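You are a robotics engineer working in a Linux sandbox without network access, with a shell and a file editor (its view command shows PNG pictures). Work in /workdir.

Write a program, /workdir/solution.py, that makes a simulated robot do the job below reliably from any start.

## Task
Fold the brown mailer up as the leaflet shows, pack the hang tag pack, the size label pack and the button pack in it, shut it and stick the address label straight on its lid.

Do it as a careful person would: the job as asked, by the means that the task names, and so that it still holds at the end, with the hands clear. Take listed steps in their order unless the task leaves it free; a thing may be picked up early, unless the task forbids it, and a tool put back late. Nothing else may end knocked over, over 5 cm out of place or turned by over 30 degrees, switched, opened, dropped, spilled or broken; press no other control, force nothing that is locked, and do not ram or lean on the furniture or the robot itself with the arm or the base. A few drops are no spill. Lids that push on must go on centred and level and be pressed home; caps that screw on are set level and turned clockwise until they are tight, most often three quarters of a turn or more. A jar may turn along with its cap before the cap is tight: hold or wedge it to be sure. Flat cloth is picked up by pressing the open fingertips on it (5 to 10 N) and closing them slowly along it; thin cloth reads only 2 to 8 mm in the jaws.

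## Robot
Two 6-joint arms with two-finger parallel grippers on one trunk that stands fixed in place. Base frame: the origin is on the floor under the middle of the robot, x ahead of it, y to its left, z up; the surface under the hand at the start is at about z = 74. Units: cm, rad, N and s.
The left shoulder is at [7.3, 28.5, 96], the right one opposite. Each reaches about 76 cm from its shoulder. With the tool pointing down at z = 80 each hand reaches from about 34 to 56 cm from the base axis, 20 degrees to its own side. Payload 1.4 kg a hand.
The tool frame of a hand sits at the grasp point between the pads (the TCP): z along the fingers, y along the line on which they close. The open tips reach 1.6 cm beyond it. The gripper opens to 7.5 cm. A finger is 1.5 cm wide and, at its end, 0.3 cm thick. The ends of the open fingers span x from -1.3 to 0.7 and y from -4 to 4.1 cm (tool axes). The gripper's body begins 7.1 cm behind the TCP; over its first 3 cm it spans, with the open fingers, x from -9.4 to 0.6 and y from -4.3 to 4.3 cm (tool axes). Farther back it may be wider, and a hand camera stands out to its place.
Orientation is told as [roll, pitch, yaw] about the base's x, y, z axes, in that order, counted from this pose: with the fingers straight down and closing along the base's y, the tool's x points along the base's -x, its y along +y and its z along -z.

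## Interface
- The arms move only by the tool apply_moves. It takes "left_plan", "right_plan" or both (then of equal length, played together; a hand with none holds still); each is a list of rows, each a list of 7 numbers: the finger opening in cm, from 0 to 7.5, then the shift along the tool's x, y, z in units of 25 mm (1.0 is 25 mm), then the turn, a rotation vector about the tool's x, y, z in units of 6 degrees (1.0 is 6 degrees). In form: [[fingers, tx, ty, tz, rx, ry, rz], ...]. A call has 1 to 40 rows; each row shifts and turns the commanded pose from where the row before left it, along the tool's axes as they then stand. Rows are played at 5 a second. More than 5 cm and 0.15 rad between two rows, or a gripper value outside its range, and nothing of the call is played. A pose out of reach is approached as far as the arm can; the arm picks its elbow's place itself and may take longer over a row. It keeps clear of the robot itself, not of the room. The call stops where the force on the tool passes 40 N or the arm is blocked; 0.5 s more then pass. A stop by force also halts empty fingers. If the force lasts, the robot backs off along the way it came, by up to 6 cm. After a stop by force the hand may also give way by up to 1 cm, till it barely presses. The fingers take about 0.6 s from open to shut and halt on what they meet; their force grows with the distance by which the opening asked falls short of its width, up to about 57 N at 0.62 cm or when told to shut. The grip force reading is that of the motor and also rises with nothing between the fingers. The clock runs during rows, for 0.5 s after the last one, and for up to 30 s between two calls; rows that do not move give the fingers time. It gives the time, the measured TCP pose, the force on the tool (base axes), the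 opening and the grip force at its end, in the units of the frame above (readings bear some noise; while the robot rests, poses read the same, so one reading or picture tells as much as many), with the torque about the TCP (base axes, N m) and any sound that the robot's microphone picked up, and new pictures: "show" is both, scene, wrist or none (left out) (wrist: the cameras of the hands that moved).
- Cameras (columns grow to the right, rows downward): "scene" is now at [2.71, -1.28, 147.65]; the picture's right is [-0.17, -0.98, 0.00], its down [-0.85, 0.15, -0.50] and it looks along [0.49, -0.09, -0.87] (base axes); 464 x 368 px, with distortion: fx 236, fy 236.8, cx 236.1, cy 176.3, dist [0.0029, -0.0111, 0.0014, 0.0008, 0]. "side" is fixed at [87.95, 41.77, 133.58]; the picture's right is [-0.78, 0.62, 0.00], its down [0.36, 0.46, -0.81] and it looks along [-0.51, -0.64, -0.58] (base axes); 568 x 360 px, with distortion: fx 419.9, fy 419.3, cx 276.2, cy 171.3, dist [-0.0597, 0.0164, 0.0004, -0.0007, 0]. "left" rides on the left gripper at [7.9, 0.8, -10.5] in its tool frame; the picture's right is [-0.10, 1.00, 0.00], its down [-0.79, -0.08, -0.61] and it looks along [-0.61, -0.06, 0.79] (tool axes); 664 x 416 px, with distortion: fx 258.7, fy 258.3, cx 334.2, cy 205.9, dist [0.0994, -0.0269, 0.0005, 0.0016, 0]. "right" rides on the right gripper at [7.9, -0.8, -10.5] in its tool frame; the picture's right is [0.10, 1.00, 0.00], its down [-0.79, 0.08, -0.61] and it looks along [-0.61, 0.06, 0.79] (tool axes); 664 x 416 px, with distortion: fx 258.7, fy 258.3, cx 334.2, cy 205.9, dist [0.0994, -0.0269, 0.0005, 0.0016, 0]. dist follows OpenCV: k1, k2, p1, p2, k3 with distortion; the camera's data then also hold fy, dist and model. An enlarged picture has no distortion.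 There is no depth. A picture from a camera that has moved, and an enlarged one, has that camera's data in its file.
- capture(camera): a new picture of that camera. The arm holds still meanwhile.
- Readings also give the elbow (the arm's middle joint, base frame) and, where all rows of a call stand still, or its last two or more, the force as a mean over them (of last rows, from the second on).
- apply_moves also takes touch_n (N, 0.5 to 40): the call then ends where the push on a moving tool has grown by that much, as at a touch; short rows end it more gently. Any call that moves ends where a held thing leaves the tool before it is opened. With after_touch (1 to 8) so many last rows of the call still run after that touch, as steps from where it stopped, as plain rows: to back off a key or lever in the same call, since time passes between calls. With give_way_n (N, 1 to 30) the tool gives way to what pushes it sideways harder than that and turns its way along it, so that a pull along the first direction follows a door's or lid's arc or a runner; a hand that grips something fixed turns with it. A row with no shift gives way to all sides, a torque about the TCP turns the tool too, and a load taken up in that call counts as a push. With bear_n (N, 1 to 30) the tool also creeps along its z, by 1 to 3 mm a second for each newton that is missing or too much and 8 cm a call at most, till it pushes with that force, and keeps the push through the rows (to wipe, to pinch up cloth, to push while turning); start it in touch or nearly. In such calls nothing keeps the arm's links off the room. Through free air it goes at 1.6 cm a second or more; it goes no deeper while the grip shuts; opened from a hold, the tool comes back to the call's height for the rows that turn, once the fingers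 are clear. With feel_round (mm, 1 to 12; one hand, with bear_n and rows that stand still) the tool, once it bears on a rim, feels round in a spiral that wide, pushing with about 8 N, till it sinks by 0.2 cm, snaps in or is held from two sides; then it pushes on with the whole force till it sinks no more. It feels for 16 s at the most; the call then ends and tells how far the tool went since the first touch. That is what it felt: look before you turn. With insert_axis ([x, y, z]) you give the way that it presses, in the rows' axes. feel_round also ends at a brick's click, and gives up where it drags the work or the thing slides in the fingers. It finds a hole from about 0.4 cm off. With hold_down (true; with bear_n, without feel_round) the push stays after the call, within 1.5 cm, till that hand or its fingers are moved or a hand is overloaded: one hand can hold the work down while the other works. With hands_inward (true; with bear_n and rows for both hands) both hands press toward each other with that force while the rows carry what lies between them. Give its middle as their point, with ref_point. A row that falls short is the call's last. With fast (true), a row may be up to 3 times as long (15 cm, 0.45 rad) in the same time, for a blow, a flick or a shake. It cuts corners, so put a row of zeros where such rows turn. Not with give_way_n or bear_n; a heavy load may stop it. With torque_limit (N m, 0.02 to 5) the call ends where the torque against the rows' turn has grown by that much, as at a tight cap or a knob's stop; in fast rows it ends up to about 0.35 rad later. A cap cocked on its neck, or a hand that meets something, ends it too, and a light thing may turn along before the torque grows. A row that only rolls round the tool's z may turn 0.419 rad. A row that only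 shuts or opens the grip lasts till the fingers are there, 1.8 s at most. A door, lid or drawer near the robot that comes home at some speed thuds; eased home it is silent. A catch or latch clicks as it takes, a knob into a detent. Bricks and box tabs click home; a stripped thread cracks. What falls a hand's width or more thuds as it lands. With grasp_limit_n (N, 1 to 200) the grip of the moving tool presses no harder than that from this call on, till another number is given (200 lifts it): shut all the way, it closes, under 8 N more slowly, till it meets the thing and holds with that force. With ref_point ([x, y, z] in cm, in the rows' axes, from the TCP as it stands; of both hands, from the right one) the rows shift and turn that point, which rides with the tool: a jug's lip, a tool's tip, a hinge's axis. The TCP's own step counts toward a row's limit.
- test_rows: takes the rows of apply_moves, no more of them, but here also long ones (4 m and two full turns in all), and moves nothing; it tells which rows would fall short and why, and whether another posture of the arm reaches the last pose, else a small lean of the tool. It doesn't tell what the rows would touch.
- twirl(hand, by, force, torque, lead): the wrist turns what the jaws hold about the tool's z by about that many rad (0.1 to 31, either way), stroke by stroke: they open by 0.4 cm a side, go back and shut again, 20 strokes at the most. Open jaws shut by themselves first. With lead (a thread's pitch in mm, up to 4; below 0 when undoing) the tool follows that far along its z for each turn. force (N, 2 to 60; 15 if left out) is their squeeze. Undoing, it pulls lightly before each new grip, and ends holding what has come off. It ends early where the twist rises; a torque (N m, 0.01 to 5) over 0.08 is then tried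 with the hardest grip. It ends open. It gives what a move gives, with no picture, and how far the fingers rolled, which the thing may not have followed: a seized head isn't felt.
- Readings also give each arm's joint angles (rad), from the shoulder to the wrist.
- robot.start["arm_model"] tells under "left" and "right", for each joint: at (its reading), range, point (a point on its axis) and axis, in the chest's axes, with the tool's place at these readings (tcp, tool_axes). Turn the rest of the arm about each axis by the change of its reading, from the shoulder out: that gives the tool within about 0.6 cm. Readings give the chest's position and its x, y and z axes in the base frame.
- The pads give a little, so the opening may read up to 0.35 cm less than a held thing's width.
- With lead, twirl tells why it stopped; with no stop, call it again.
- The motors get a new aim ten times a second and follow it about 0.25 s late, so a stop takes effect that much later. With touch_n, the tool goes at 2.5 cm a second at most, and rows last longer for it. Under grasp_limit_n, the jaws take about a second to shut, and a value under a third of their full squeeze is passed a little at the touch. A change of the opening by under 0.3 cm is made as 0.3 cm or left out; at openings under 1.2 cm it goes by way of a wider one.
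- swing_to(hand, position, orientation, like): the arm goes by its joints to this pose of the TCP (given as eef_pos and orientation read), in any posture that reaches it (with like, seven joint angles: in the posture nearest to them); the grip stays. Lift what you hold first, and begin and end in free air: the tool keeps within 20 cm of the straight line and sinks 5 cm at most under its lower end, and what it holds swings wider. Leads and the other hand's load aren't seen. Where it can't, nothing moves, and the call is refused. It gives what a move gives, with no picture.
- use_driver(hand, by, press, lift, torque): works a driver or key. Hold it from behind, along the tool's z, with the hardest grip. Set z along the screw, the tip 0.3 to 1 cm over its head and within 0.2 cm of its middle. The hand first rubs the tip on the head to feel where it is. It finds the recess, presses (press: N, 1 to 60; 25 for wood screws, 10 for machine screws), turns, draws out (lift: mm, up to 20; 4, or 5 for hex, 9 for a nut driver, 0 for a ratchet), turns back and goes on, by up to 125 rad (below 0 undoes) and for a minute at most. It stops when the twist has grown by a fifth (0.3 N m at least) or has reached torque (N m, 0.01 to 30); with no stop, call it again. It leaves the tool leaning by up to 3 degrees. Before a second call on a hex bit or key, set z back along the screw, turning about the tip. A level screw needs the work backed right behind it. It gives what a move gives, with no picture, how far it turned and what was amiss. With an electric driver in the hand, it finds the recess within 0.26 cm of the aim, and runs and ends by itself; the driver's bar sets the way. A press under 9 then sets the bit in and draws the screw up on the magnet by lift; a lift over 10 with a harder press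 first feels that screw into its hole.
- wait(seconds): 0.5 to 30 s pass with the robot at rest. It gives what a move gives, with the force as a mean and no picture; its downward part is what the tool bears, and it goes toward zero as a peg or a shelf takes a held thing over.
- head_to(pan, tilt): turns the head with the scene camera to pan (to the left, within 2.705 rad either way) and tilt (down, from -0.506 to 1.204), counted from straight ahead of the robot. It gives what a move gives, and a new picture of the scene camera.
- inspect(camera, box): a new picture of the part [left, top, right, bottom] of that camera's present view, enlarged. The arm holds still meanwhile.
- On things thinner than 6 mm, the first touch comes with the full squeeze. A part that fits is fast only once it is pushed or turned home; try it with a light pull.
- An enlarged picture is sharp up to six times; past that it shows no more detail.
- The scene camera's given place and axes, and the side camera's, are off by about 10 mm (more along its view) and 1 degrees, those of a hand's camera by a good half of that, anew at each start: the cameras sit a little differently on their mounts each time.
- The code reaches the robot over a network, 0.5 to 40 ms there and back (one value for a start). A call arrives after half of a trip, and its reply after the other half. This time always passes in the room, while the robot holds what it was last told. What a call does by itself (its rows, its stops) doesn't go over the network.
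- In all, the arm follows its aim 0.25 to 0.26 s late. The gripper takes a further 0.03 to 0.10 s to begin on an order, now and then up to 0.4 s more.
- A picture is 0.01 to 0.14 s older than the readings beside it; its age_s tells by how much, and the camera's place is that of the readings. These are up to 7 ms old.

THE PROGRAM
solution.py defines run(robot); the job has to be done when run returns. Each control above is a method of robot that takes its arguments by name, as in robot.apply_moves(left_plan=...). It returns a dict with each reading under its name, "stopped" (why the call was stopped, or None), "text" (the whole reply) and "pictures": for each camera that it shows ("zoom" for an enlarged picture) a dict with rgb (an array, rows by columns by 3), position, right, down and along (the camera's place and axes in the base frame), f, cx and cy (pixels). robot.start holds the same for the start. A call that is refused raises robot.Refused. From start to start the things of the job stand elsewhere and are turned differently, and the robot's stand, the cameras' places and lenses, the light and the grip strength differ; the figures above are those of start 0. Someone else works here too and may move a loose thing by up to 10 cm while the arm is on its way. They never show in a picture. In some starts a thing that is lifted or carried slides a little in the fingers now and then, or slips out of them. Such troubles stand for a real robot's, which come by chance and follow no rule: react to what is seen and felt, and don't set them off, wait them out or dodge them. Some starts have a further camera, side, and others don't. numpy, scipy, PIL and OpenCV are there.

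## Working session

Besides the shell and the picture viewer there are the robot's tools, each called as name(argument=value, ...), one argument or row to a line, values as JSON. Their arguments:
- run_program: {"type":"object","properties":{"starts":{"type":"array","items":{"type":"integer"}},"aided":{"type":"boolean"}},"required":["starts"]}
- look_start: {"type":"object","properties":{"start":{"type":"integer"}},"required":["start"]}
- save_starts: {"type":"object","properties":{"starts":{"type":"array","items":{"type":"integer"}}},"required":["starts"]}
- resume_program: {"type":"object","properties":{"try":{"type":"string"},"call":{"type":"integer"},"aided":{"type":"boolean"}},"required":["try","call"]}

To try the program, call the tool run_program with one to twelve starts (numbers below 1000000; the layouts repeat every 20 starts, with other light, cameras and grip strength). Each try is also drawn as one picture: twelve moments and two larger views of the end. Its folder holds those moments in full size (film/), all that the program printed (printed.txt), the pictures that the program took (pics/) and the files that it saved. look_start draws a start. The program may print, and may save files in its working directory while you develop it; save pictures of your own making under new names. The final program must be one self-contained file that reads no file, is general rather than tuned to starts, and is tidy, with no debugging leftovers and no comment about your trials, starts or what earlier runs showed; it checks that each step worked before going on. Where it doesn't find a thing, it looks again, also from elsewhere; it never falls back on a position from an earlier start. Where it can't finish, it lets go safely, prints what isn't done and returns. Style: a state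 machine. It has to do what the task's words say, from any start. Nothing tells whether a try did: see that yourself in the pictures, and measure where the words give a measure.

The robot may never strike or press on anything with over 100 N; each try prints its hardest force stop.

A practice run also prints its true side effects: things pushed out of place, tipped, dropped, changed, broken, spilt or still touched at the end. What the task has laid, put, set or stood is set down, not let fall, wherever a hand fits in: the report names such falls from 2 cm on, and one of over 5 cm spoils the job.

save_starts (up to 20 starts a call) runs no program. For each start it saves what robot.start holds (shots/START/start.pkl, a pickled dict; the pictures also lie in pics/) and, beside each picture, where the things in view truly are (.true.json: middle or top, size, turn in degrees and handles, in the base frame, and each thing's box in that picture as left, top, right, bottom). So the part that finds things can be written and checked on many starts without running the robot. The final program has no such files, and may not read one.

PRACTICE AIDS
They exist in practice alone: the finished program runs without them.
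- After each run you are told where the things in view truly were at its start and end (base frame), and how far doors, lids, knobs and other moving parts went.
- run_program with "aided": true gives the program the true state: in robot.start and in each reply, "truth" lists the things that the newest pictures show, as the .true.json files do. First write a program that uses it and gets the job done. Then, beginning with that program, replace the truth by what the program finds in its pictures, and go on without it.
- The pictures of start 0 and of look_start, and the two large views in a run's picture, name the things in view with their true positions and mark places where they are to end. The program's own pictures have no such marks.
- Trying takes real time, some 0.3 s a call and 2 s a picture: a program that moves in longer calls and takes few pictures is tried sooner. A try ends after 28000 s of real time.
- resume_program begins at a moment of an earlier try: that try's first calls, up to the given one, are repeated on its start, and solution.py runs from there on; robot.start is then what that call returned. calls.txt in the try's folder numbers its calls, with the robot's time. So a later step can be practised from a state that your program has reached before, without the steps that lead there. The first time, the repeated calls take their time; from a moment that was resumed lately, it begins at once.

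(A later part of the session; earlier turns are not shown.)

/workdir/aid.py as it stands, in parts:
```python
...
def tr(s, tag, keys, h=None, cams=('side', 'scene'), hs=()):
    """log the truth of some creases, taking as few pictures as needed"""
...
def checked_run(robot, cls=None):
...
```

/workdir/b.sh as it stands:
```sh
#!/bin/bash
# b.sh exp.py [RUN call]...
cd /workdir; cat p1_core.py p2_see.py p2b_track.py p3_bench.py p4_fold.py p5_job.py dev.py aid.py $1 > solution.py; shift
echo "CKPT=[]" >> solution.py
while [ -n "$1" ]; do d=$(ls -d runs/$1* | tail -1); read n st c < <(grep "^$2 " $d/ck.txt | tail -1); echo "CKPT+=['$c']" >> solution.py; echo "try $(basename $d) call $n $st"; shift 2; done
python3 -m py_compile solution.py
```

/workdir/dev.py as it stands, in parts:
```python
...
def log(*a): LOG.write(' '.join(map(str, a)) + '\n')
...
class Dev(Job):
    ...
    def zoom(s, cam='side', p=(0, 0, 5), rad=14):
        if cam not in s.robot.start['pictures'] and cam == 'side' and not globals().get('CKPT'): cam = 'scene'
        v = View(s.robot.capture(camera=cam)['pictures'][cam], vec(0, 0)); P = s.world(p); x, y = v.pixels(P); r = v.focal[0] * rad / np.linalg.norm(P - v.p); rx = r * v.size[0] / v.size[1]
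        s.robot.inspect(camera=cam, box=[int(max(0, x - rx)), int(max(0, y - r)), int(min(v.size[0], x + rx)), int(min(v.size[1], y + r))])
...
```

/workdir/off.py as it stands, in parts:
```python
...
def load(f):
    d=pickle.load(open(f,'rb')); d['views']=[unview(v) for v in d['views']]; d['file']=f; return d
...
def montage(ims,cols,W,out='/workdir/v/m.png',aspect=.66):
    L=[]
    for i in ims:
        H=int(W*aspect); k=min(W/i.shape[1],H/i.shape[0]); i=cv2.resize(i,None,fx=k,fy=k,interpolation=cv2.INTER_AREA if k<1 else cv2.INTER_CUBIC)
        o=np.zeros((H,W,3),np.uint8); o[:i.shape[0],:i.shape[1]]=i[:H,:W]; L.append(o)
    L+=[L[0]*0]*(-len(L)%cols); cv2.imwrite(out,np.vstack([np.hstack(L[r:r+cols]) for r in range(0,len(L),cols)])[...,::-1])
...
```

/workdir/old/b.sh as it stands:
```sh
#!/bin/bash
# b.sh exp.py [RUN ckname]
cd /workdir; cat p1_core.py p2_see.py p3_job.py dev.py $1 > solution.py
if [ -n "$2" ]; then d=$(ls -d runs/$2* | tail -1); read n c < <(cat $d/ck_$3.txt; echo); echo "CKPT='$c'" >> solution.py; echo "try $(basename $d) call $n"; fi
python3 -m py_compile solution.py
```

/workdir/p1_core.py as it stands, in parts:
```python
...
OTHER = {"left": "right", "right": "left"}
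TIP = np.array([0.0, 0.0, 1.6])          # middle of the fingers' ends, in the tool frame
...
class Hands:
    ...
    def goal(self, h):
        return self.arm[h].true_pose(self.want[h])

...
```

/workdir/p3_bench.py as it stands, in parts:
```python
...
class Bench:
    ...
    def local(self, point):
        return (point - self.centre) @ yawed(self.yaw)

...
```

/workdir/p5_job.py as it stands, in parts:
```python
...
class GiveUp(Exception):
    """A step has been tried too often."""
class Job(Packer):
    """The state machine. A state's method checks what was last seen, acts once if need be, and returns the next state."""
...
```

```bash
cd /workdir; for n in 163 176; do echo "== $n"; awk '/hold_back_up/{f=1} f' runs/130_start$n/log.txt | grep -v "held thing left" | grep -v SHORT | cut -c1-250 | head -44; done; tail -40 runs/130_start163/log.txt | cut -c1-200
```

```text
== 163
- 410 hold_back_up
  LOOK 431 t=657 [38.8 -4.4] -3  | pred back=86 | front=79 back=86 lfe=84 lbe=82 lo=41 li=34 rfe=85 rbe=84 ro=42 ri=35 rw=2 | share 0.78
- 431 roll_wall right
   SOUND 452 heard: click, click
   seat right True calls 14 4/2 4/2 4/2 20/20 25/26 26/27 25/29 24/28 4/8 4/5 4/5 20/21 25/25
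  LOOK 460 t=698 [39.2 -4.4] -5  | pred ro=90 rt=85 ri=95 | front=88 back=86 lfe=84 lbe=83 lo=41 li=34 rfe=90 rbe=90 ro=90 rt=82 ri=100 rw=2 | share 0.76
- 463 pinch_wall right
  LOOK 473 t=716 [39.1 -4.4] -4  | pred back=86 | front=88 back=86 lfe=83 lbe=83 lo=40 li=36 rfe=90 rbe=90 ro=90 rt=79 ri=101 | share 0.77
- 473 roll_wall left
   SOUND 481 heard: click, click
   seat left False calls 50 4/8 4/6 4/5 20/22 24/27 24/28 23/27 23/25 4/9 4/6 4/5 20/21 26/26 27/29 28/30 27/32 25/29 25/31 23/30 23/30 8/17 8/14 8/13 20/25 24/28 25/29 25/32 24/29 25/30 25/31 24/29 25/30 3/12 3/8 3/9 20/25 24/31 24/33 23/31 23/30 24
  LOOK 538 t=802 [39.8 -4.9] -6  | pred lo=52 lt=36 li=75 | front=90 back=89 lfe=82 lbe=83 lo=89 lt=14 li=88 lw=2 rfe=90 rbe=90 ro=90 rt=79 ri=101 | share 0.78 WRONG li=71/88
- 538 roll_wall left
   seat left None calls 6 4/4 4/2 4/2
  LOOK 558 t=829 [39.1 -3.3] -3 TILT 3 | pred lo=52 lt=36 li=75 | front=90 back=90 tuck=-2 lfe=81 lbe=81 lo=88 lt=4 li=88 rfe=90 rbe=90 ro=90 rt=78 ri=102 | share 0.70 WRONG li=75/88 [39.  -2.8] -2
- 558 shift_hold right
  LOOK 562 t=834 [39.1 -5.1] -4  | pred  | front=90 back=90 tuck=-2 lfe=82 lbe=82 lo=89 lt=4 li=88 rfe=90 rbe=90 ro=90 rt=78 ri=102 | share 0.76 WRONG li=76/88
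- 562 roll_wall left
   seat left None calls 40 4/4 4/1 4/3 20/12 26/19 28/25 28/26 28/26 4/12 4/6 4/5 20/15 26/23 30/31 29/33 26/27 27/29 27/28 28/29 28/30 8/13 8/8 8/9 20/17 26/27 28/28 29/29 30/30 30/31 29/29 30/30 30/31 3/10 3/5
  LOOK 617 t=902 [38.7 -3.3] -2 TILT 5 | pred lo=52 lt=36 li=75 | front=90 back=89 tuck=-8 lfe=90 lbe=79 lo=87 lt=4 li=86 lw=-8 rfe=90 rbe=90 ro=90 rt=77 ri=103 | share 0.62 0.63 WRONG rw=-9/0 li=79/86 [38.4 -2.5] -1
- 617 roll_wall left
   seat left None calls 38 4/3 4/2 4/2 20/10 26/19 28/22 28/24 28/26 4/11 4/6 4/6 20/18 26/27 28/29 28/30 27/28 27/32 25/30 24/30 24/29 8/14 8/12 8/11 20/23 25/30 25/32 24/31 23/30 22/27 24/29 25/29 26/30 3/13
PRINT While locking the side walls: the left hand is held back
- 664 recover
PRINT While freeing the left hand: the left hand is held back
PRINT While looking again: the left hand is held back
PRINT While freeing the left hand: the left hand is held back
PRINT While looking again: the left hand is held back
PRINT While freeing the left hand: the left hand is held back
PRINT While looking again: the left hand is held back
PRINT While freeing the left hand: the left hand is held back
PRINT While looking again: the left hand was held back on its way
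   STOP 680 stopped in row 3 (left hand): the force on the tool passed its limit at 41 N (the readings are from after the stop); the commanded pose is now the measured one
PRINT While freeing the left hand: stopped in row 3 (left hand): the force on the tool passed its limit at 41 N (the readings are from after the stop); the commanded pose is now the measured one
   STOP 681 stopped in row 12 (right hand): the force on the tool passed its limit at 40 N (the readings are from after the stop); the commanded pose is now the measured one
PRINT While freeing the right hand: stopped in row 12 (right hand): the force on the tool passed its limit at 40 N (the readings are from after the stop); the commanded pose is now the measured one
  LOOK 686 t=989 [39.1 -6.5] -7 TILT 1 | pred base=0 lid=0 tuck=-8 lfe=90 | front=90 back=89 lfe=90 lbe=90 lo=90 lt=82 li=88 rfe=90 rbe=90 ro=90 rt=78 ri=102 | share 0.74 WRONG li=98/88
  LOOK 695 t=1003 [38.9 -6.3] -7  | pred  | front=89 back=88 lid=2 lfe=90 lbe=90 lo=90 lt=91 li=98 rfe=90 rbe=90 ro=90 rt=77 ri=102 | share 0.91 WRONG lt=82/91
- 695 carry_box
- 695 pinch_wall left 0
- 700 pinch_wall right 0
  LOOK 720 t=1032 [40.2 -4.7] -0  | pred  | front=89 back=88 lid=2 lfe=90 lbe=90 lo=90 lt=90 li=98 rfe=90 rbe=90 ro=90 rt=76 ri=104 | share 0.92 WRONG rt=82/76 lt=82/90
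   packs htp [ 39. -41.] 158 slp [ 51. -29.] 138 bp [ 23. -33.] 59
- 733 shift_pack hang tag pack
== 176
- 536 hold_back_up
  LOOK 557 t=827 [40.2 -5. ] -2  | pred back=86 | front=78 back=87 tuck=2 lfe=85 lbe=81 lo=36 li=34 rfe=86 rbe=84 ro=38 ri=48 rw=2 | share 0.77
- 557 roll_wall right
   seat right False calls 46 4/10 4/7 4/5 20/15 26/23 28/25 28/28 27/26 4/11 4/6 4/4 20/18 26/24 30/26 30/29 30/29 30/29 30/30 29/28 30/30 8/15 8/10 8/8 20/18 26/24 30/28 31/30 31/29 31/29 31/32 30/29 30/31 3/9 3/4 3/3 20/21 26/24 31/30 32/29 32/31 3
  LOOK 616 t=905 [40.7 -4.5] -3  | pred ro=52 rt=36 ri=75 | front=80 back=88 lfe=85 lbe=84 lo=14 li=34 rfe=86 rbe=85 ro=39 rt=2 ri=70 | share 0.71 WRONG lo=35/14
- 616 roll_wall right
   seat right None calls 12 4/9 4/6 4/6 20/17 26/24 28/25 28/26 28/27 4/10 4/6 4/3
  LOOK 642 t=941 [40.8 -4.2] -4  | pred ro=52 rt=36 ri=75 | front=80 back=88 tuck=3 lfe=85 lbe=85 lo=14 li=34 rfe=86 rbe=85 ro=47 ri=69 | share 0.73 WRONG lo=34/14
- 642 roll_wall right
   SOUND 657 heard: click, click
   seat right True calls 12 4/7 4/3 4/3 20/19 26/27 26/28 25/27 25/28 4/13 4/5 4/6 20/21
  LOOK 668 t=977 [40.6 -4.4] -3  | pred ro=90 rt=85 ri=95 | front=88 back=88 tuck=3 lfe=85 lbe=84 lo=14 li=34 rfe=90 rbe=90 ro=90 rt=82 ri=98 rw=3 | share 0.73 WRONG lo=31/14
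- 671 pinch_wall right
  LOOK 681 t=994 [40.6 -4.5] -2  | pred back=87 | front=88 back=88 lfe=84 lbe=82 lo=15 li=36 rfe=90 rbe=90 ro=90 rt=81 ri=100 | share 0.63 0.77
- 681 roll_wall left
   SOUND 692 heard: click, click
   seat left True calls 5 4/3 4/1 4/3 20/18 26/25
  LOOK 700 t=1027 [40.8 -4.4] -2  | pred lo=90 lt=85 li=95 | front=89 back=89 lfe=90 lbe=90 lo=90 lt=82 li=101 lw=2 rfe=90 rbe=90 ro=90 rt=81 ri=100 | share 0.78
  LOOK 709 t=1038 [40.8 -4.4] -3  | pred  | front=89 back=87 lfe=90 lbe=90 lo=90 lt=78 li=101 rfe=90 rbe=90 ro=90 rt=79 ri=100 | share 0.92
   packs htp [ 30. -36.] -0 slp [ 53. -37.] 95 bp [ 53. -25.] -0
- 719 pack hang tag pack 179.9101065688925 0 0
- 719 take_pack hang tag pack 179.9101065688925 0
  LOOK 740 t=1075 [40.7 -4.5] -3  | pred  | front=89 back=87 lid=2 lfe=90 lbe=90 lo=90 lt=78 li=98 rfe=90 rbe=90 ro=90 rt=79 ri=100 | share 0.91
   packs slp [ 53. -37.] 95 bp [ 53. -25.] -0
- 748 shift_pack size label pack
- 748 take_pack size label pack 95.3647283867662 30
   packs slp [ 54. -35.] 0 bp [ 53. -25.] -0
- 765 pack size label pack 180.09860659182536 10 1
- 765 take_pack size label pack 180.09860659182536 10
  LOOK 786 t=1138 [40.7 -4.4] -3  | pred  | front=89 back=87 lid=2 lfe=90 lbe=90 lo=90 lt=78 li=98 rfe=90 rbe=90 ro=90 rt=79 ri=100 | share 0.93
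   packs bp [ 53. -25.] -0
- 792 pack button pack 179.72700189578623 0 2
- 792 take_pack button pack 179.72700189578623 0
  LOOK 813 t=1174 [40.7 -4.5] -3  | pred  | front=89 back=87 lfe=90 lbe=90 lo=90 lt=78 li=98 rfe=90 rbe=90 ro=90 rt=79 ri=100 | share 0.93
- 813 crease_wings
  LOOK 833 t=1205 [41.8 -4.7] -2  | pred lid=1 lw=62 rw=62 | front=89 back=89 lfe=90 lbe=90 lo=90 lt=78 li=98 lw=60 rfe=90 rbe=90 ro=90 rt=79 ri=100 rw=61 | share 0.91
- 833 flatten_wings
  LOOK 851 t=1230 [43.1 -3.6] -2  | pred lid=1 lw=90 rw=90 | front=89 back=92 lid=-2 lfe=90 lbe=90 lo=90 lt=78 li=102 lw=95 rfe=90 rbe=90 ro=90 rt=79 ri=98 rw=92 | share 0.90
- 851 crease_tuck
  LOOK 869 t=1261 [43.2 -3.5] -1  | pred lid=-2 tuck=33 | front=89 back=92 lid=-3 tuck=33 lfe=90 lbe=90 lo=90 lt=78 li=102 lw=94 rfe=90 rbe=90 ro=90 rt=79 ri=98 rw=92 | share 0.94 WRONG tuck=41/33
- 869 shut_lid
  LOOK 902 t=1303 [43.1 -3.8] -2  | pred lid=91 tuck=88 | front=89 back=93 lid=88 tuck=122 lfe=90 lbe=90 lo=90 lt=78 li=101 lw=94 rfe=90 rbe=90 ro=90 rt=78 ri=101 rw=92 | share 0.97
   label (array([54.02, 28.  , 81.67]), np.float64(16.062078161293794)) (array([54.03, 28.3 , 81.5 ]), np.float64(16.304291758726578))
- 908 take_label
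- 781 take_pack size label pack 138.2765350150171 0
  LOOK 802 t=1134 [40.3 -4.7] -1  | pred  | front=89 back=88 lfe=90 lbe=90 lo=90 lt=90 li=98 rfe=90 rbe=90 ro=90 rt=76 ri=104 | share 0.90 WRONG rt=82/76 lt=82/90
   packs bp [ 23. -33.] 59
- 808 pack button pack 238.90328900957815 -12 2
- 808 take_pack button pack 238.90328900957815 -12
  LOOK 829 t=1169 [40.3 -4.7] -1  | pred  | front=89 back=88 lfe=90 lbe=90 lo=90 lt=90 li=98 rfe=90 rbe=90 ro=90 rt=76 ri=104 | share 0.92 WRONG rt=82/76 lt=82/90
- 829 crease_wings
  LOOK 849 t=1201 [41.1 -4.7] -1  | pred lid=-0 lw=62 rw=62 | front=89 back=90 lid=-2 lfe=90 lbe=90 lo=90 lt=90 li=98 lw=61 rfe=90 rbe=90 ro=90 rt=76 ri=104 rw=60 | share 0.89 WRONG rt=82/76 lt=82/90
- 849 flatten_wings
  LOOK 867 t=1226 [42.7 -4.2] -2  | pred lid=-2 lw=90 rw=90 | front=89 back=91 lid=-2 lfe=90 lbe=90 lo=90 lt=90 li=98 lw=94 rfe=90 rbe=90 ro=90 rt=76 ri=104 rw=92 | share 0.90 WRONG rt=82/76 lt=82/90
- 867 crease_tuck
  LOOK 885 t=1258 [42.7 -4.3] -1  | pred lid=-2 tuck=33 | front=89 back=93 lid=-6 tuck=33 lfe=90 lbe=90 lo=90 lt=90 li=98 lw=94 rfe=90 rbe=90 ro=90 rt=76 ri=104 rw=92 | share 0.90 WRONG rt=82/76 lt=82
- 885 shut_lid
  LOOK 918 t=1300 [42.6 -4.4] -2  | pred lid=91 tuck=88 | front=89 back=92 lid=90 tuck=84 lfe=90 lbe=90 lo=90 lt=90 li=90 lw=94 rfe=90 rbe=90 ro=90 rt=75 ri=104 rw=92 | share 0.95 WRONG rt=82/75 lt=82
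   label (array([43.96, 24.46, 81.55]), np.float64(-7.333771555507999)) (array([43.99, 24.54, 81.5 ]), np.float64(-7.222725128826511))
- 924 take_label
- 930 stick_label
   hang None true (array([ 7.24, 31.38, -1.58]), np.float64(5.021692798912653))
   hang None true (array([ 7.24, 31.38, -1.58]), np.float64(5.021692798912653))
- 958 rub_label
  LOOK 969 t=1377 [42.6 -4.3] -2  | pred lid=90 | front=89 back=93 lid=88 tuck=85 lfe=90 lbe=90 lo=90 lt=90 li=90 lw=94 rfe=90 rbe=90 ro=90 rt=75 ri=104 rw=92 | share 0.94 WRONG rt=82/75 lt=82/90 ri=9
PRINT While pressing the label down: the label is not seen on the lid
- 969 recover
  LOOK 973 t=1380 [42.6 -4.3] -2  | pred base=0 lid=88 tuck=85 lw=95 | front=89 back=93 lid=88 tuck=85 lfe=90 lbe=90 lo=90 lt=90 li=90 lw=94 rfe=90 rbe=90 ro=90 rt=75 ri=104 rw=92 | share 0.94 WRONG r
   packs
- 977 rub_label
  LOOK 990 t=1412 [42.6 -4.4] -2  | pred lid=88 | front=89 back=92 lid=90 tuck=84 lfe=90 lbe=90 lo=90 lt=90 li=90 lw=94 rfe=90 rbe=90 ro=90 rt=75 ri=104 rw=92 | share 0.92 WRONG rt=82/75 lt=82/90 ri=9
PRINT While pressing the label down: the label is not seen on the lid
- 990 recover
  LOOK 994 t=1415 [42.6 -4.3] -2  | pred base=0 lid=90 tuck=84 lw=100 | front=89 back=92 lid=85 tuck=84 lfe=90 lbe=90 lo=90 lt=90 li=90 lw=94 rfe=90 rbe=90 ro=90 rt=75 ri=104 rw=92 | share 0.92 WRONG 
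   packs
- 998 rub_label
  LOOK 1011 t=1447 [42.6 -4.3] -2  | pred lid=85 | front=89 back=92 lid=85 tuck=84 lfe=90 lbe=90 lo=90 lt=90 li=90 lw=94 rfe=90 rbe=90 ro=90 rt=75 ri=104 rw=92 | share 0.95 WRONG rt=82/75 lt=82/90 ri=
PRINT While pressing the label down: the label is not seen on the lid
- 1011 recover
  LOOK 1015 t=1450 [42.6 -4.4] -2  | pred base=0 lid=85 tuck=84 lw=120 | front=89 back=92 lid=90 tuck=119 lfe=90 lbe=90 lo=90 lt=90 li=90 lw=94 rfe=90 rbe=90 ro=90 rt=75 ri=104 rw=92 | share 0.95 WRON
   packs
PRINT Gave up pressing the label down. Not done: pressing the label down
label in box frame [ 2.88 29.22  7.6 ] 5.0 1
END RUB 1023 1465.4
```

```bash
cd /workdir; ls runs/130_start{161,162,163,176}/pics/000_side.png; cat x_roll.py; sed -n 1,200p p2b_track.py | grep -n "def \|class " ; awk '/take_label/{f=1} f' runs/130_start163/log.txt | head -5 | cut -c1-200; sed -n 920,945p runs/130_start163/calls.txt | tr '\n' ';'; ls runs/130_start163/pics | grep png | tail -50 | tr '\n' ' '
```

```text
runs/130_start161/pics/000_side.png
runs/130_start162/pics/000_side.png
runs/130_start163/pics/000_side.png
runs/130_start176/pics/000_side.png
TESTROWS = 0
class X(Checked):
    def see(s, tag, h, pic=False):
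        s.tr(tag, [h + ' outer', h + ' top', h + ' inner', 'front'], h, cams=('left', 'side'), hs=(h,))
        p, R = s.hands.pose(h); B = yawed(s.yaw); g = s.hands.width(h)
        0 and log('        tips', *[s.local(p + R @ vec(0.3, k * g / 2, 1.6)).round(1) for k in (1, -1)], 'palm', s.where(h, PALM).round(1), 'holder', s.where(OTHER[h]).round(1))
        if 0: s.zoom('scene', (0, 8.5 * SIDE[h], 4), 9)
    def do_side_walls(self):
        self.hold_back_up(); self.holder = 'left'; self.look('back')
        self.roll_wall('right'); self.look('right outer', 'right inner')
        raise GiveUp('exp')
    def roll_wall(self, h):
        hands, s, forward, radius = self.hands, SIDE[h], ahead(46) @ down(180), 4.3
        outer0, top0, inner0 = (self.folds[f"{h} {name}"] for name in ("outer", "top", "inner"))

        def rolling(outer, top, inner, off=0.0, load=1):
            outer, top, inner = max(outer, outer0), max(top, top0), max(inner, inner0)
            folds = {h + " outer": outer, h + " top": top, h + " inner": inner}
            (Q, t), (P, c) = self.frame(h + " inner", folds), self.frame(h + " outer", folds)
            lead = Q @ vec(2.7, s * (15.81 + radius), 0) + t
            across = lead - (P @ vec(2.7, s * 11.4, -0.1) + c)
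            lean = np.clip(np.degrees(np.arctan2(across[2], -s * across[1])), 0, np.interp(outer, [45, 85], [38, 54]))
            g = max(min(5, np.linalg.norm(across)), across @ P[:, 2] / cos_sin(lean + outer - 90)[0], 1.3)
            closing = np.clip((top + inner - 125) / 30, 0, 1)
            push = load * ((1 - closing) * moment(0.24, inner, inner0 - 3) / radius * Q[:, 2] + (outer > 85) * vec(0.3, -1.5 * s, -2 * closing))
            0 and log('     plan', outer, top, inner, 'lead', lead.round(2), 'lean %.0f g %.2f' % (lean, g), push.round(1))
            return self.at(lead - off * Q[:, 2], leftward(-s * lean) @ forward, g, vec(0.3, -s * g / 2, 1.6), push)

        def astride(z, g, force=0, u=2.7):
            return self.at((u, s * 8.45, z), forward, g, TIP, -force * UP)._replace(part=PALM)

        clear = rolling(0, 0, 0, off=2, load=0)
        self.travel(h, clear._replace(p=clear.p + yawed(self.yaw) @ vec(-3, 2 * s, 6)))
        self.move(h, [clear._replace(p=clear.p + yawed(self.yaw) @ vec(-2, 1.5 * s, 1)), clear, rolling(0, 0, 0, load=0)])
        self.move(h, [rolling(*x) for x in ((55, 3, inner0 + 3), (70, 6, inner0 + 10), (85, 8, 60), (88, 10, 74), (89, 12, 88))])
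        self.move(h, [rolling(*x) for x in ((89, 12, 104), (89, 12, 118), (89, 18, 126), (90, 32, 125), (90, 48, 124))])
        self.see('r172', h, 1)
        self.move(h, [astride(2.2, 1.3, 6), astride(1.9, 1.3, 12), astride(1.9, 1.3, 12)])
        self.see('a', h, 1)
        self.folds.update({h + " outer": 90, h + " top": 85, h + " inner": 95})
        self.seat_tabs(h)
        p, R = hands.pose(h)
        self.move(h, [Stop(p, R, 1.3, -3 * UP, PALM), astride(2.7, 1.3)], options=dict(grasp_limit_n=200))
        self.move(h, [astride(2.7, 3)] * 2 + [astride(10, 3, u=-4.3)])
    def seat_tabs(self, h):
        hands = self.hands
        def press(force, g, limit):
            self.move(h, [Stop(*hands.pose(h), g, -force * UP, PALM)] * 3, options=dict(grasp_limit_n=limit))
            self.see(f'p{force},{g},{limit}', h)
        hands.clicks = 0
        for step in ((20, 1.3, 200), (26, 1.3, 200), (30, 1.3, 200), (34, 1.3, 200), (15, 1.3, 200), (15, 0, 25), (15, 1.3, 200), (24, 1.3, 200), (30, 1.3, 200), (34, 1.3, 200), (38, 1.3, 200), (42, 1.3, 200), (46, 1.3, 200)):
            if hands.clicks < 2: press(*step)
    def free_hands(s): pass
    def recover(s): raise GiveUp('trouble')
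def run(robot): checked_run(robot, X)
9:def lineage(name):
13:def rim_table():
27:def panel_map():
44:class Shape:
47:    def __init__(self, x):
53:    def placed(self, panels, points):
56:    def silhouette(self, view, shrink):
63:    def edges(self, view):
80:    def motion(self, rim, points, across):
88:class CardView:
91:    def __init__(self, view):
102:    def steps(self, points, across, inner, offsets):
113:    def score(self, shape):
122:def shift_mailer(seen, x):
135:def refine_mailer(views, x, spread, reaches):
157:def bent(x, name, angle):
167:def track_mailer(views, guesses, changed):
175:    def spread(of_changed, of_others):
178:    def score(x):
- 924 take_label
- 930 stick_label
   hang None true (array([ 7.24, 31.38, -1.58]), np.float64(5.021692798912653))
   hang None true (array([ 7.24, 31.38, -1.58]), np.float64(5.021692798912653))
- 958 rub_label
920 1304.0 s swing_to;921 1306.2 s apply_moves;922 1306.9 s swing_to;923 1308.0 s head_to;924 1308.0 s inspect;925 1311.2 s apply_moves;926 1312.0 s swing_to;927 1312.7 s apply_moves;928 1315.1 s apply_moves;929 1316.4 s apply_moves;930 1318.5 s apply_moves;931 1321.1 s apply_moves;932 1321.8 s swing_to;933 1324.9 s apply_moves;934 1325.6 s swing_to;935 1326.4 s apply_moves;936 1327.4 s apply_moves;937 1328.1 s swing_to;938 1328.8 s apply_moves;939 1331.8 s apply_moves;940 1332.5 s swing_to;941 1334.7 s apply_moves;942 1335.4 s swing_to;943 1336.5 s head_to;944 1336.5 s inspect;945 1336.5 s inspect;790_scene.png 791_zoom.png 792_scene.png 793_zoom.png 796_right.png 811_scene.png 812_zoom.png 813_left.png 814_right.png 819_scene.png 820_zoom.png 821_scene.png 822_zoom.png 825_right.png 840_scene.png 841_zoom.png 842_left.png 843_right.png 848_scene.png 849_zoom.png 852_right.png 867_scene.png 868_zoom.png 869_left.png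 870_right.png 887_scene.png 888_zoom.png 889_left.png 890_right.png 905_scene.png 906_zoom.png 907_left.png 908_right.png 923_scene.png 924_zoom.png 925_left.png 926_right.png 956_scene.png 957_zoom.png 958_left.png 959_right.png 964_scene.png 965_zoom.png 968_left.png 976_right.png 979_right.png 984_scene.png 985_zoom.png 986_zoom.png 987_zoom.png 
```

```bash
cd /workdir; cat > t.py <<'E'
from off import *
d='runs/130_start163/pics/'
ims=[cv2.imread(d+n+'.png')[...,::-1] for n in ('965_zoom','968_left','976_right','984_scene','985_zoom','986_zoom')]
montage(ims,3,500)
E
python3 t.py; sed -n '/^# ---.*label/,$p' p2_see.py | head -120; grep -n "def search_label" -A60 p2_see.py | head -150
```

```text
# ---------------------------------------------------------------- packs, label and table

class Pack(NamedTuple):
    size: np.ndarray
    tint: np.ndarray


PACKS = {"hang tag pack": Pack(vec(9, 4.5, 1.7), vec(0.235, 0.335)),
         "size label pack": Pack(vec(8, 4.5, 1.7), vec(0.86, 0.14)),
         "button pack": Pack(vec(7, 4.2, 1.7), vec(-0.055, -0.305))}
LABEL, FEEDER, FEEDER_BEHIND = vec(8, 6, 0), vec(11.8, 12, 7.5), 4.4
LABEL_GRIP = 2.8                         # from the label's middle to where the fingertips hold it


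def level_grid(xs, ys, z):
    return np.stack(np.meshgrid(xs, ys, [z], indexing="ij"), -1)[:, :, 0]


def top_view(view, spots):
    """Brightness over the table's and tint on a level grid; what is not in the picture is black."""
    pixels, shown = view.pixels(spots), view.shows(spots)
    light, tint = sample(view.light, pixels), sample(view.tint, pixels)
    plain = light[shown & (np.abs(tint) < 0.08).all(-1)]
    return np.where(shown, light - (np.percentile(plain, 70) if len(plain) else 5), -3), tint * shown[..., None]


def tint_match(tint, wanted):
    """1 where the tint is the wanted one, -1 where it is nearer to that of the table or the card."""
    def off(usual, low, high):
        return np.linalg.norm(tint - np.clip(tint @ usual / (usual @ usual), low, high)[..., None] * usual, axis=-1)

    return np.clip((np.minimum(off(CARD_TINT, 0, 1.2), 0.2) - off(wanted, 0.75, 1.5)) / 0.08, -1, 1).astype(np.float32)


def without_print(image, pixels):
    return cv2.morphologyEx(image, cv2.MORPH_CLOSE, cv2.getStructuringElement(cv2.MORPH_ELLIPSE, (int(pixels) | 1,) * 2))


def search_pattern(evidence, grid, yaws, pattern, least):
    """The likeliest few places and turns at which the parts of a pattern, a function of place, fit a grid of half centimetres."""
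    patch, scores, found = np.mgrid[-16:17, -16:17].transpose(1, 2, 0) / 2, [], []
    for yaw in yaws:
        weights = np.mean([part / np.abs(part).sum() for part in pattern(patch @ yawed(yaw)[:2, :2])], 0)
        scores.append(cv2.filter2D(evidence.astype(np.float32), -1, weights))
    scores = np.array(scores)
    while len(found) < 3 and scores.max() > least:
        turn, row, column = np.unravel_index(scores.argmax(), scores.shape)
        found.append((grid[row, column], float(yaws[turn])))
        scores[:, np.linalg.norm(grid - grid[row, column], axis=-1) < 5] = 0
    return found


def fit_outline(view, evidence, corners_of, start, spread):
    """Draws a convex thing's outline onto where the evidence for it ends; also gives the share of the outline that fits."""
    x, prior, share = np.array(start, float), np.diag(1 / np.asarray(spread, float) ** 2), 0.0
    per_cm = view.focal[0] / np.linalg.norm(corners_of(x).mean(0) - view.p)
    for reach in (1.6, 1.6, 1.0, 0.7, 0.4, 0.3, 0.3):
        order = cv2.convexHull(view.pixels(corners_of(x)).astype(np.float32), returnPoints=False)[:, 0]
        along = np.linspace(0.08, 0.92, 12)[:, None, None]

        def outline(x):
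            corners = corners_of(x)[order]
            return view.pixels(corners + along * (np.roll(corners, -1, 0) - corners)) / per_cm

        points, J = slopes(lambda x: outline(x).ravel(), x, [0.01] * len(x))
        points = points.reshape(len(along), -1, 2)
        sides = points[-1] - points[0]
        lengths = np.linalg.norm(sides, axis=1) + 1e-6
        out = np.broadcast_to(sides[:, ::-1] * (1, -1) / lengths[:, None], points.shape).reshape(-1, 2)
        offsets, points, lengths = np.linspace(-reach, reach, 25), points.reshape(-1, 2) * per_cm, np.tile(lengths, len(along))
        inside, outside = (sample(evidence, points[:, None] + (offsets * per_cm + pixel)[:, None] * out[:, None]) for pixel in (-1.5, 1.5))
        steps = (inside - outside) * ((points > 3) & (points < view.size - 4)).all(1)[:, None]
        peaks = np.maximum(0, steps - 0.7 * steps.max(1)[:, None]) * np.exp(-(offsets / reach) ** 2)
        peaks *= abs(offsets - offsets[peaks.argmax(1), None]) < 0.3
        miss, strength = peaks @ offsets / (peaks.sum(1) + 1e-9), np.clip(steps.max(1) - 0.1, 0, 0.5)
        J, step = (J.reshape(-1, 2, len(x)) * out[..., None]).sum(1), 0 * x
        for _ in range(3):
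            weight = lengths * strength / (1 + ((miss - J @ step) / (reach / 3)) ** 2) / 0.3 ** 2
            step = np.linalg.solve(J.T @ (J * weight[:, None]) + prior, J.T @ (weight * miss) + prior @ (start - x))
        x = x + step
        share = np.average((strength > 0.1) & (abs(miss) < 0.22), weights=lengths)
    return x, share


def search_pack(view, name):
    """Rough places and turns of what looks like a pack."""
    (size, tint), grid = PACKS[name], level_grid(np.arange(12, 88, 0.5), np.arange(-58, 26, 0.5), TABLE + 0.85)

    def pattern(places):
        beyond = (abs(places) - size[:2] / 2).max(-1)
        return 1.0 * (beyond < 0), -1.0 * ((beyond > 0.8) & (beyond < 2))

    return search_pattern(without_print(tint_match(top_view(view, grid)[1], tint), 3), grid, range(0, 180, 10), pattern, 0.35)


def fit_pack(view, name, centre, yaw):
    """A pack's exact place and turn, if it is seen near these."""
    size, tint = PACKS[name]
    evidence = without_print(tint_match(view.tint, tint), 0.8 * view.focal[0] / np.linalg.norm(centre - view.p))
    x, share = fit_outline(view, evidence, lambda x: block(vec(*x[:2], centre[2]), x[2], size), (*centre[:2], yaw), (2, 2, 20))
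    return (vec(*x[:2], centre[2]), x[2]) if share > 0.45 else None


def whiteness(view, point):
    """Evidence for the label near a point."""
    white = view.light - 1.5 * np.linalg.norm(view.tint, axis=-1)
    return without_print(white.astype(np.float32), 0.7 * view.focal[0] / np.linalg.norm(point - view.p))


def search_label(view):
    """Rough places and headings of what looks like the white label on its dark feeder."""
    grid = level_grid(np.arange(22, 85, 0.5), np.arange(-5, 50, 0.5), TABLE + FEEDER[2])

    def pattern(places):
        beyond = (abs(places) - LABEL[:2] / 2).max(-1)
        border = -1.0 * ((beyond > 0.4) & (beyond < 2) & (places[..., 0] > -1))
        return 1.0 * (beyond < -0.3), border * (places[..., 1] > 0), border * (places[..., 1] < 0), -1.0 * ((beyond > 0.4) & (beyond < 1.5))

    light, tint = top_view(view, grid)
    evidence = np.clip((without_print(light.astype(np.float32), 3) + 0.3) / 0.25, -1, 1) * (light > -3) * (np.abs(tint) < 0.3).all(-1)
360:def search_label(view):
361-    """Rough places and headings of what looks like the white label on its dark feeder."""
362-    grid = level_grid(np.arange(22, 85, 0.5), np.arange(-5, 50, 0.5), TABLE + FEEDER[2])
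363-
364-    def pattern(places):
365-        beyond = (abs(places) - LABEL[:2] / 2).max(-1)
366-        border = -1.0 * ((beyond > 0.4) & (beyond < 2) & (places[..., 0] > -1))
367-        return 1.0 * (beyond < -0.3), border * (places[..., 1] > 0), border * (places[..., 1] < 0), -1.0 * ((beyond > 0.4) & (beyond < 1.5))
368-
369-    light, tint = top_view(view, grid)
370-    evidence = np.clip((without_print(light.astype(np.float32), 3) + 0.3) / 0.25, -1, 1) * (light > -3) * (np.abs(tint) < 0.3).all(-1)
371-    return search_pattern(evidence, grid, range(-84, 85, 6), pattern, 0.5)
372-
373-
374-def fit_label(view, centre, heading):
375-    """The exact place and heading of the label, if it is seen lying level near these."""
376-    x, share = fit_outline(view, whiteness(view, centre), lambda x: block(x[:3], x[3], LABEL), (*centre, heading), (2, 2, 0.3, 20))
377-    return (x[:3], x[3]) if share > 0.6 else None
378-
379-
380-def fit_hanging_label(view, grip, axes):
381-    """How far the label is shifted sideways and turned in the fingers, from which it hangs along these axes; None if it is not seen."""
382-    def corners_of(x):
383-        along, across, twist, droop = x
384-        return grip + block(vec(LABEL_GRIP + along, across, 0), twist, LABEL) @ (axes @ ahead(-droop)).T
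385-
386-    start = np.zeros(4)
387-    x, share = fit_outline(view, whiteness(view, corners_of(start).mean(0)), corners_of, start, (0.7, 1, 12, 8))
388-    return x[1:3] if share > 0.45 else None
389-
390-
391-def table_bounds(view):
392-    """The table's front edge, the wall at its right edge, and points where the leaflet stands: the table is greener than all three."""
393-    xs, ys = np.arange(10, 95, 0.5), np.arange(30, -70, -0.5)
394-    light, tint = top_view(view, level_grid(xs, ys, TABLE))
395-    tint = cv2.blur(tint.astype(np.float32), (3, 3))
396-    plain = (light > -0.9) & (abs(tint[..., 0] - 0.05) < 0.17) & (abs(tint[..., 1]) < 0.14)
397-    table = plain * np.clip((0.009 + tint[..., 0] / 2 - tint[..., 1]) / 0.008, -1, 1)
398-    wall = ys[table[(xs > 32) & (xs < 75)].sum(0).cumsum().argmax()]
399-    table = plain * np.clip((0.02 + tint[..., 0] / 4 - tint[..., 1]) / 0.01, -1, 1)
400-    front = xs[(table - 0.2 * (light < -1.2))[:, ys > wall + 3].sum(1)[::-1].cumsum()[::-1].argmax()]
401-    table = cv2.erode(plain.astype(np.uint8), np.ones((5, 5))) * np.clip((0.017 - tint[..., 1]) / 0.01, -1, 1)
402-    backs = xs[(cv2.blur(table + 0.02, (7, 1)) * (xs > 50)[:, None]).cumsum(0).argmax(0)]
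403-    backs = cv2.medianBlur(backs.astype(np.float32)[None], 5)[0]
404-    return front, wall, np.c_[backs + 1, ys, 0 * ys][(ys > wall + 5) & (ys < 15)]
```

View /workdir/v/m.png

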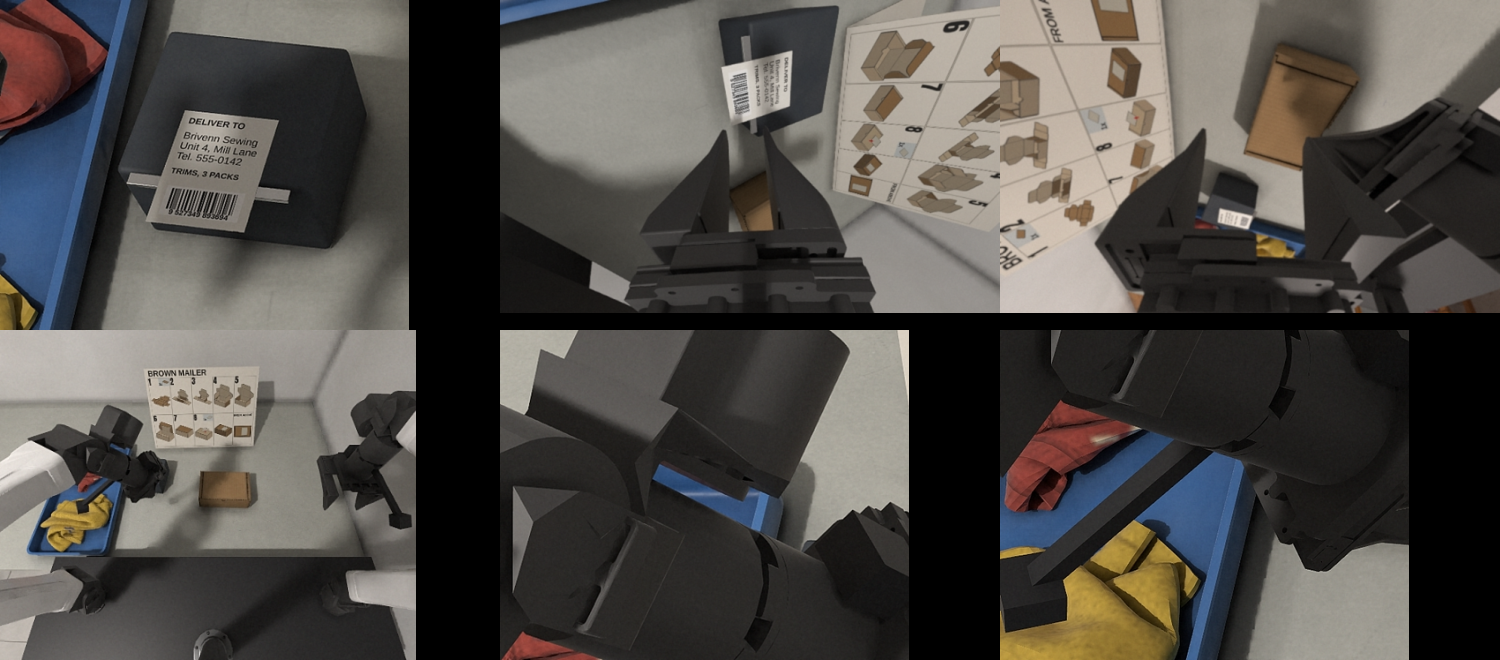

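```bash
cd /workdir; ls runs/130_start163/pics | grep png | awk -F_ '$1>=985' | tr '\n' ' '; ls runs/130_start163/film; python3 - <<'E'
from off import *
d='runs/130_start163/'
f=cv2.imread(d+'film.png')[...,::-1]; print(f.shape)
ims=[f[f.shape[0]//2:], cv2.imread(d+'pics/968_left.png')[...,::-1][:220,250:500]]
montage(ims,1,1100,aspect=.5)
E
```

```text
1007_scene.png 1008_zoom.png 1009_left.png 1010_right.png 1011_scene.png 1012_zoom.png 1013_left.png 1014_right.png 1028_scene.png 1029_zoom.png 1030_left.png 1031_right.png 1032_scene.png 1033_zoom.png 1034_left.png 1035_right.png 1049_scene.png 1050_zoom.png 1051_left.png 1052_right.png 1053_scene.png 1054_zoom.png 1055_left.png 1056_right.png 985_zoom.png 986_zoom.png 987_zoom.png 00_0s.png
01_110s.png
02_319s.png
03_492s.png
04_793s.png
05_949s.png
06_1066s.png
07_1142s.png
08_1298s.png
09_1376s.png
10_1414s.png
11_1465s.png
(1000, 1280, 3)
```

View /workdir/v/m.png

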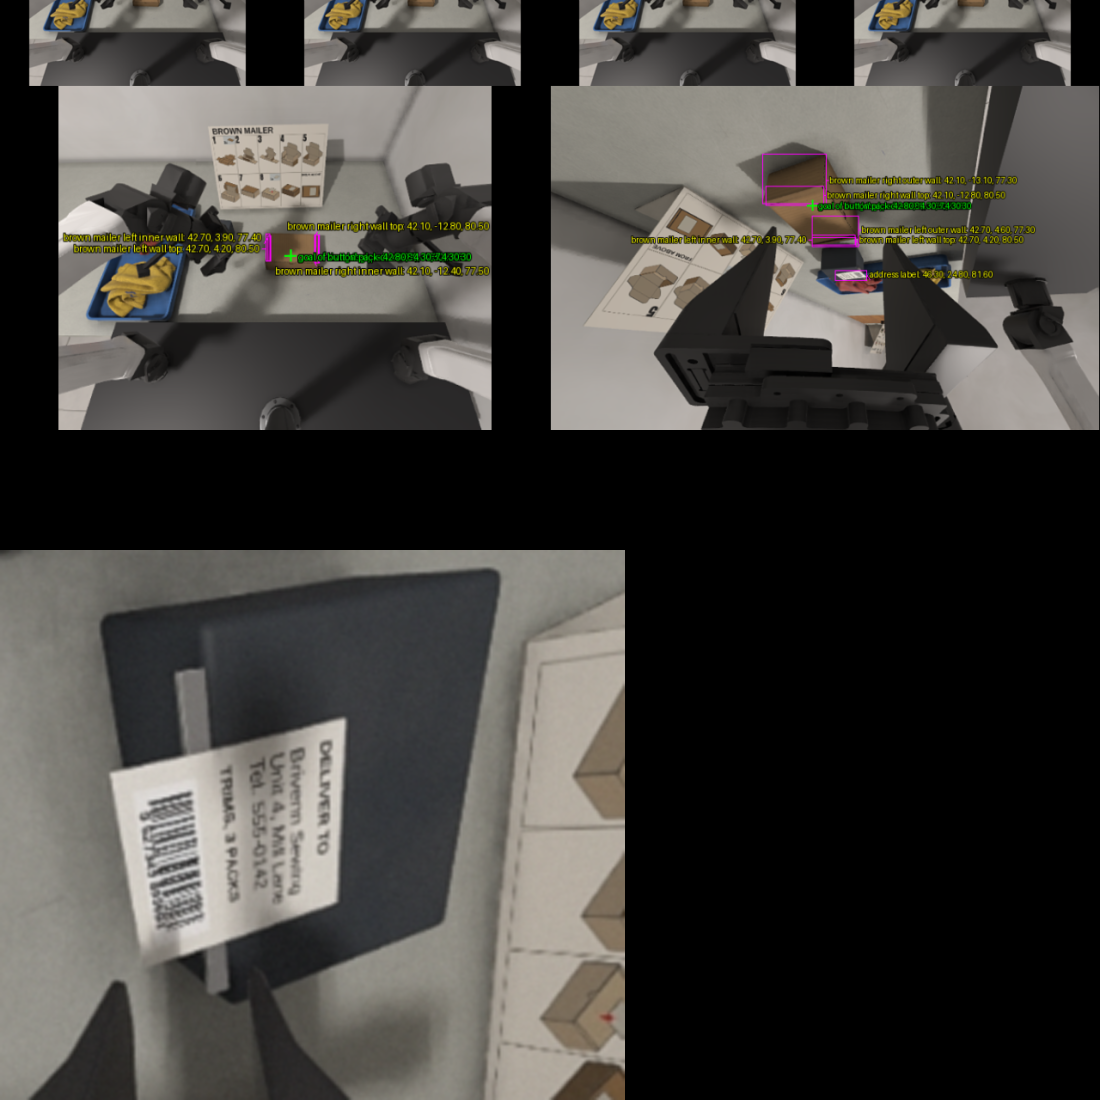

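```bash
cd /workdir; for r in 121_start138 104_start117; do echo == $r; awk '/take_label/{f=1} f' runs/$r/log.txt | grep -v LOOK | head -14 | cut -c1-200; tail -2 runs/$r/log.txt | cut -c1-200; done; echo; grep -h "held thing left" runs/130_start*/log.txt | wc -l; for d in runs/130_start* runs/128_start*; do echo $d $(awk '/take_label/{f=1} f' $d/log.txt | grep -E "STOP|SOUND" | cut -c1-100| head -3); done; python3 - <<'E'
import pickle,glob
from off import *
for f in sorted(glob.glob('runs/130_start163/d*hang.pkl')):
    d=pickle.load(open(f,'rb')); print(f, d['truth'].get('address label'))
E
```

```text
== 121_start138
- 898 take_label
- 904 stick_label
PRINT While sticking the label on: the right hand does not reach [ 48.  -10.4  98. ]
- 906 recover
- 914 stick_label
PRINT While sticking the label on: the right hand does not reach [ 48.  -10.1  98. ]
- 916 recover
- 922 stick_label
PRINT While sticking the label on: the right hand does not reach [ 48.  -10.3  98. ]
- 924 recover
- 930 stick_label
PRINT While sticking the label on: the right hand does not reach [ 48.  -10.2  98. ]
- 932 recover
PRINT Gave up sticking the label on. Not done: sticking the label on; pressing the label down
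label in box frame [-13.12  17.45  19.8 ] 34.0 90
END LABEL 938 1342.4
== 104_start117
- 942 take_label
- 948 stick_label
   hang None [43.94 -7.2  85.83] (array([44.36, -7.52, 85.4 ]), np.float64(1.3735938166400103))
PRINT While sticking the label on: the label is not in view
- 964 recover
   packs
Traceback (most recent call last):
  File "solution.py", line 2339, in checked_run
    try: s.run()
         ~~~~~^^
  File "solution.py", line 1947, in run
    self.state = getattr(self, "do_" + self.state.name.lower())()
                 ~~~~~~~~~~~~~~~~~~~~~~~~~~~~~~~~~~~~~~~~~~~~~~^^
  File "solution.py", line 2239, in w
label in box frame [-12.18   6.43   0.  ] 59.0 180
END LABEL 976 1416.4

58
runs/130_start160
runs/130_start161
runs/130_start162
runs/130_start163
runs/130_start165
runs/130_start167
runs/130_start169
runs/130_start171
runs/130_start173
runs/130_start176
runs/130_start178
runs/130_start179
runs/128_start143
runs/128_start144
runs/128_start145
runs/128_start146
runs/128_start148
runs/128_start149
runs/128_start150 STOP 796 stopped in row 5 (left hand): the arm was blocked (arm near the other arm); the commande
runs/128_start152
runs/128_start154
runs/128_start155
runs/128_start157
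runs/128_start158
runs/130_start163/d0935_hang.pkl {'name': 'address label', 'centre': [46.3, 24.8, 81.6], 'size': [6.0, 8.0, 0.0], 'yaw': -87.0, 'tilt': 1, 'foot_top_z': [81.5, 81.6]}
runs/130_start163/d0938_hang.pkl {'name': 'address label', 'centre': [46.3, 24.8, 81.6], 'size': [6.0, 8.0, 0.0], 'yaw': -87.0, 'tilt': 1, 'foot_top_z': [81.5, 81.6]}
```

```bash
cd /workdir; cat > x.py <<'E'
TESTROWS = 0
class X(Checked):
    def move(s, h, stops, **how):
        who = sys._getframe(1).f_code.co_name
        if who == 'roll_wall' and isinstance(stops, list) and len(stops) == 5:
            Job.move(s, h, stops[:2], **how); s.see(who, h); stops = stops[2:]
        r = Job.move(s, h, stops, **how)
        if who == 'roll_wall' or who == 'press' and s.k in (0, 2, 4, 7, 10, 13): s.see(who + str(s.k), h)
        s.k += who == 'press'
        if s.k > 14: raise GiveUp('exp')
        return r
    k = 0
    def see(s, tag, h):
        s.tr(tag, [h + ' outer', h + ' top', h + ' inner', 'front', OTHER[h] + ' outer'], None, cams=('side', 'scene', 'left'), hs=(h, OTHER[h]))
        c, Rc = s.hands.goal(h); log('        goal tip', s.local(c + Rc @ TIP).round(2), 'asked g %.2f' % s.hands.opening[h])
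        s.zoom('scene', (0, 0, 4), 14)
    def free_hands(s): pass
    def recover(s): raise GiveUp('trouble')
def run(robot): checked_run(robot, X)
E
./b.sh x.py 130_start176 557 130_start162 517 130_start161 565
```

```text
try 130_start176 call 557 SIDE_WALLS
try 130_start162 call 517 SIDE_WALLS
try 130_start161 call 565 SIDE_WALLS
```

resume_program(
  try="130_start176",
  call=557,
  aided=true,
)

```text
start 176: the program ran to its end; ended at 859 s after 83 calls; force stops 0; side effects: parcel left back ear is still touched; parcel right roll is still touched; parcel right inner is still touched; picture: runs/131_start176/film.png
truly, at the start (base frame, cm): brown mailer middle [38.9, 0.1, 74.1], turned -74.0 degrees; hang tag pack middle [60.8, -13.8, 74.8], turned -13.0 degrees; brown mailer inside top [39.3, 0.2, 74.3], turned -74.0 degrees; size label pack middle [53.7, -36.6, 74.8], turned -85.0 degrees; button pack middle [36.2, -25.5, 74.8], turned -64.0 degrees; address label middle [54.8, 28.9, 81.5], turned -74.0 degrees; brown mailer right front ear middle [33.7, -12.9, 74.1], turned to -0.0 degrees (shut 90.0, open 0.0); brown mailer right inner wall middle [44.3, -18.0, 74.1], turned to 0.0 degrees (shut 90.0, open 0.0); brown mailer right wall top middle [43.3, -14.7, 74.1], turned to 0.0 degrees (shut 90.0, open 0.0); brown mailer right outer wall middle [42.3, -11.4, 74.1], turned to -0.0 degrees (shut 90.0, open 0.0); brown mailer left front ear middle [27.5, 8.2, 74.1], turned to -0.0 degrees (shut 90.0, open 0.0); brown mailer left outer wall middle [35.5, 11.6, 74.1], turned to -0.0 degrees (shut 90.0, open 0.0); brown mailer front wall middle [30.5, -2.4, 74.1], turned to 0.0 degrees (shut 90.0, open 0.0); brown mailer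 left wall top middle [34.5, 15.0, 74.1], turned to 0.0 degrees (shut 90.0, open 0.0); brown mailer left inner wall middle [33.6, 18.2, 74.1], turned to 0.0 degrees (shut 90.0, open 0.0); brown mailer right back ear middle [50.4, -8.0, 74.1], turned to 0.0 degrees (shut 90.0, open 0.0)
truly, at the end (base frame, cm): brown mailer middle [42.0, -3.4, 74.2], turned -91.0 degrees; hang tag pack middle [30.6, -35.0, 74.8], turned 0.0 degrees; brown mailer inside top [42.4, -3.4, 74.3], turned -91.0 degrees; size label pack middle [53.7, -36.6, 74.8], turned -85.0 degrees; button pack middle [53.5, -24.1, 74.8], turned 0.0 degrees; address label middle [54.8, 28.9, 81.5], turned -74.0 degrees; brown mailer left back ear middle [45.4, 5.4, 77.2], turned to 83.0 degrees (shut 90.0, open 0.0); brown mailer right inner wall middle [41.9, -11.1, 80.4], turned to 118.1 degrees (shut 90.0, open 0.0); brown mailer right wall top middle [41.9, -14.1, 80.5], turned to -3.7 degrees (shut 90.0, open 0.0); brown mailer right outer wall middle [41.9, -13.1, 77.2], turned to 73.8 degrees (shut 90.0, open 0.0); brown mailer left outer wall middle [42.1, 8.5, 75.0], turned to 15.1 degrees (shut 90.0, open 0.0); brown mailer left front ear middle [39.0, 5.4, 77.1], turned to 84.7 degrees (shut 90.0, open 0.0); brown mailer right lid wing middle [47.9, -13.5, 86.0], turned to 0.3 degrees (shut 90.0, open 0.0); brown mailer left wall top middle [42.2, 11.9, 75.9], turned to 1.0 degrees (shut 90.0, open 0.0); brown mailer right front ear middle [37.7, -9.7, 77.1], turned to 148.7 degrees (shut 90.0, open 0.0); brown mailer left lid wing middle [48.1, 6.6, 86.0], turned to -0.0 degrees (shut 90.0, open 0.0)
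truly, parts that move: brown mailer right front ear turns from 90 (shut) to 0 (open) degrees: -0 at the start, -22.8 to 153.9 on the way, 148.7 at the end; brown mailer right inner wall turns from 90 (shut) to 0 (open) degrees: 0 at the start, -0.2 to 121.1 on the way, 118.1 at the end; brown mailer right wall top turns from 90 (shut) to 0 (open) degrees: 0 at the start, -7.6 to 10.7 on the way, -3.7 at the end; brown mailer right outer wall turns from 90 (shut) to 0 (open) degrees: -0 at the start, -0.1 to 86.4 on the way, 73.8 at the end; brown mailer left front ear turns from 90 (shut) to 0 (open) degrees: -0 at the start, -22.8 to 90.4 on the way, 84.7 at the end; brown mailer left outer wall turns from 90 (shut) to 0 (open) degrees: -0 at the start, -0.1 to 90.5 on the way, 15.1 at the end; brown mailer front wall turns from 90 (shut) to 0 (open) degrees: 0 at the start, 0 to 145 on the way, 78.1 at the end; brown mailer left wall top turns from 90 (shut) to 0 (open) degrees: 0 at the start, -0.8 to 12.3 on the way, 1 at the end
```

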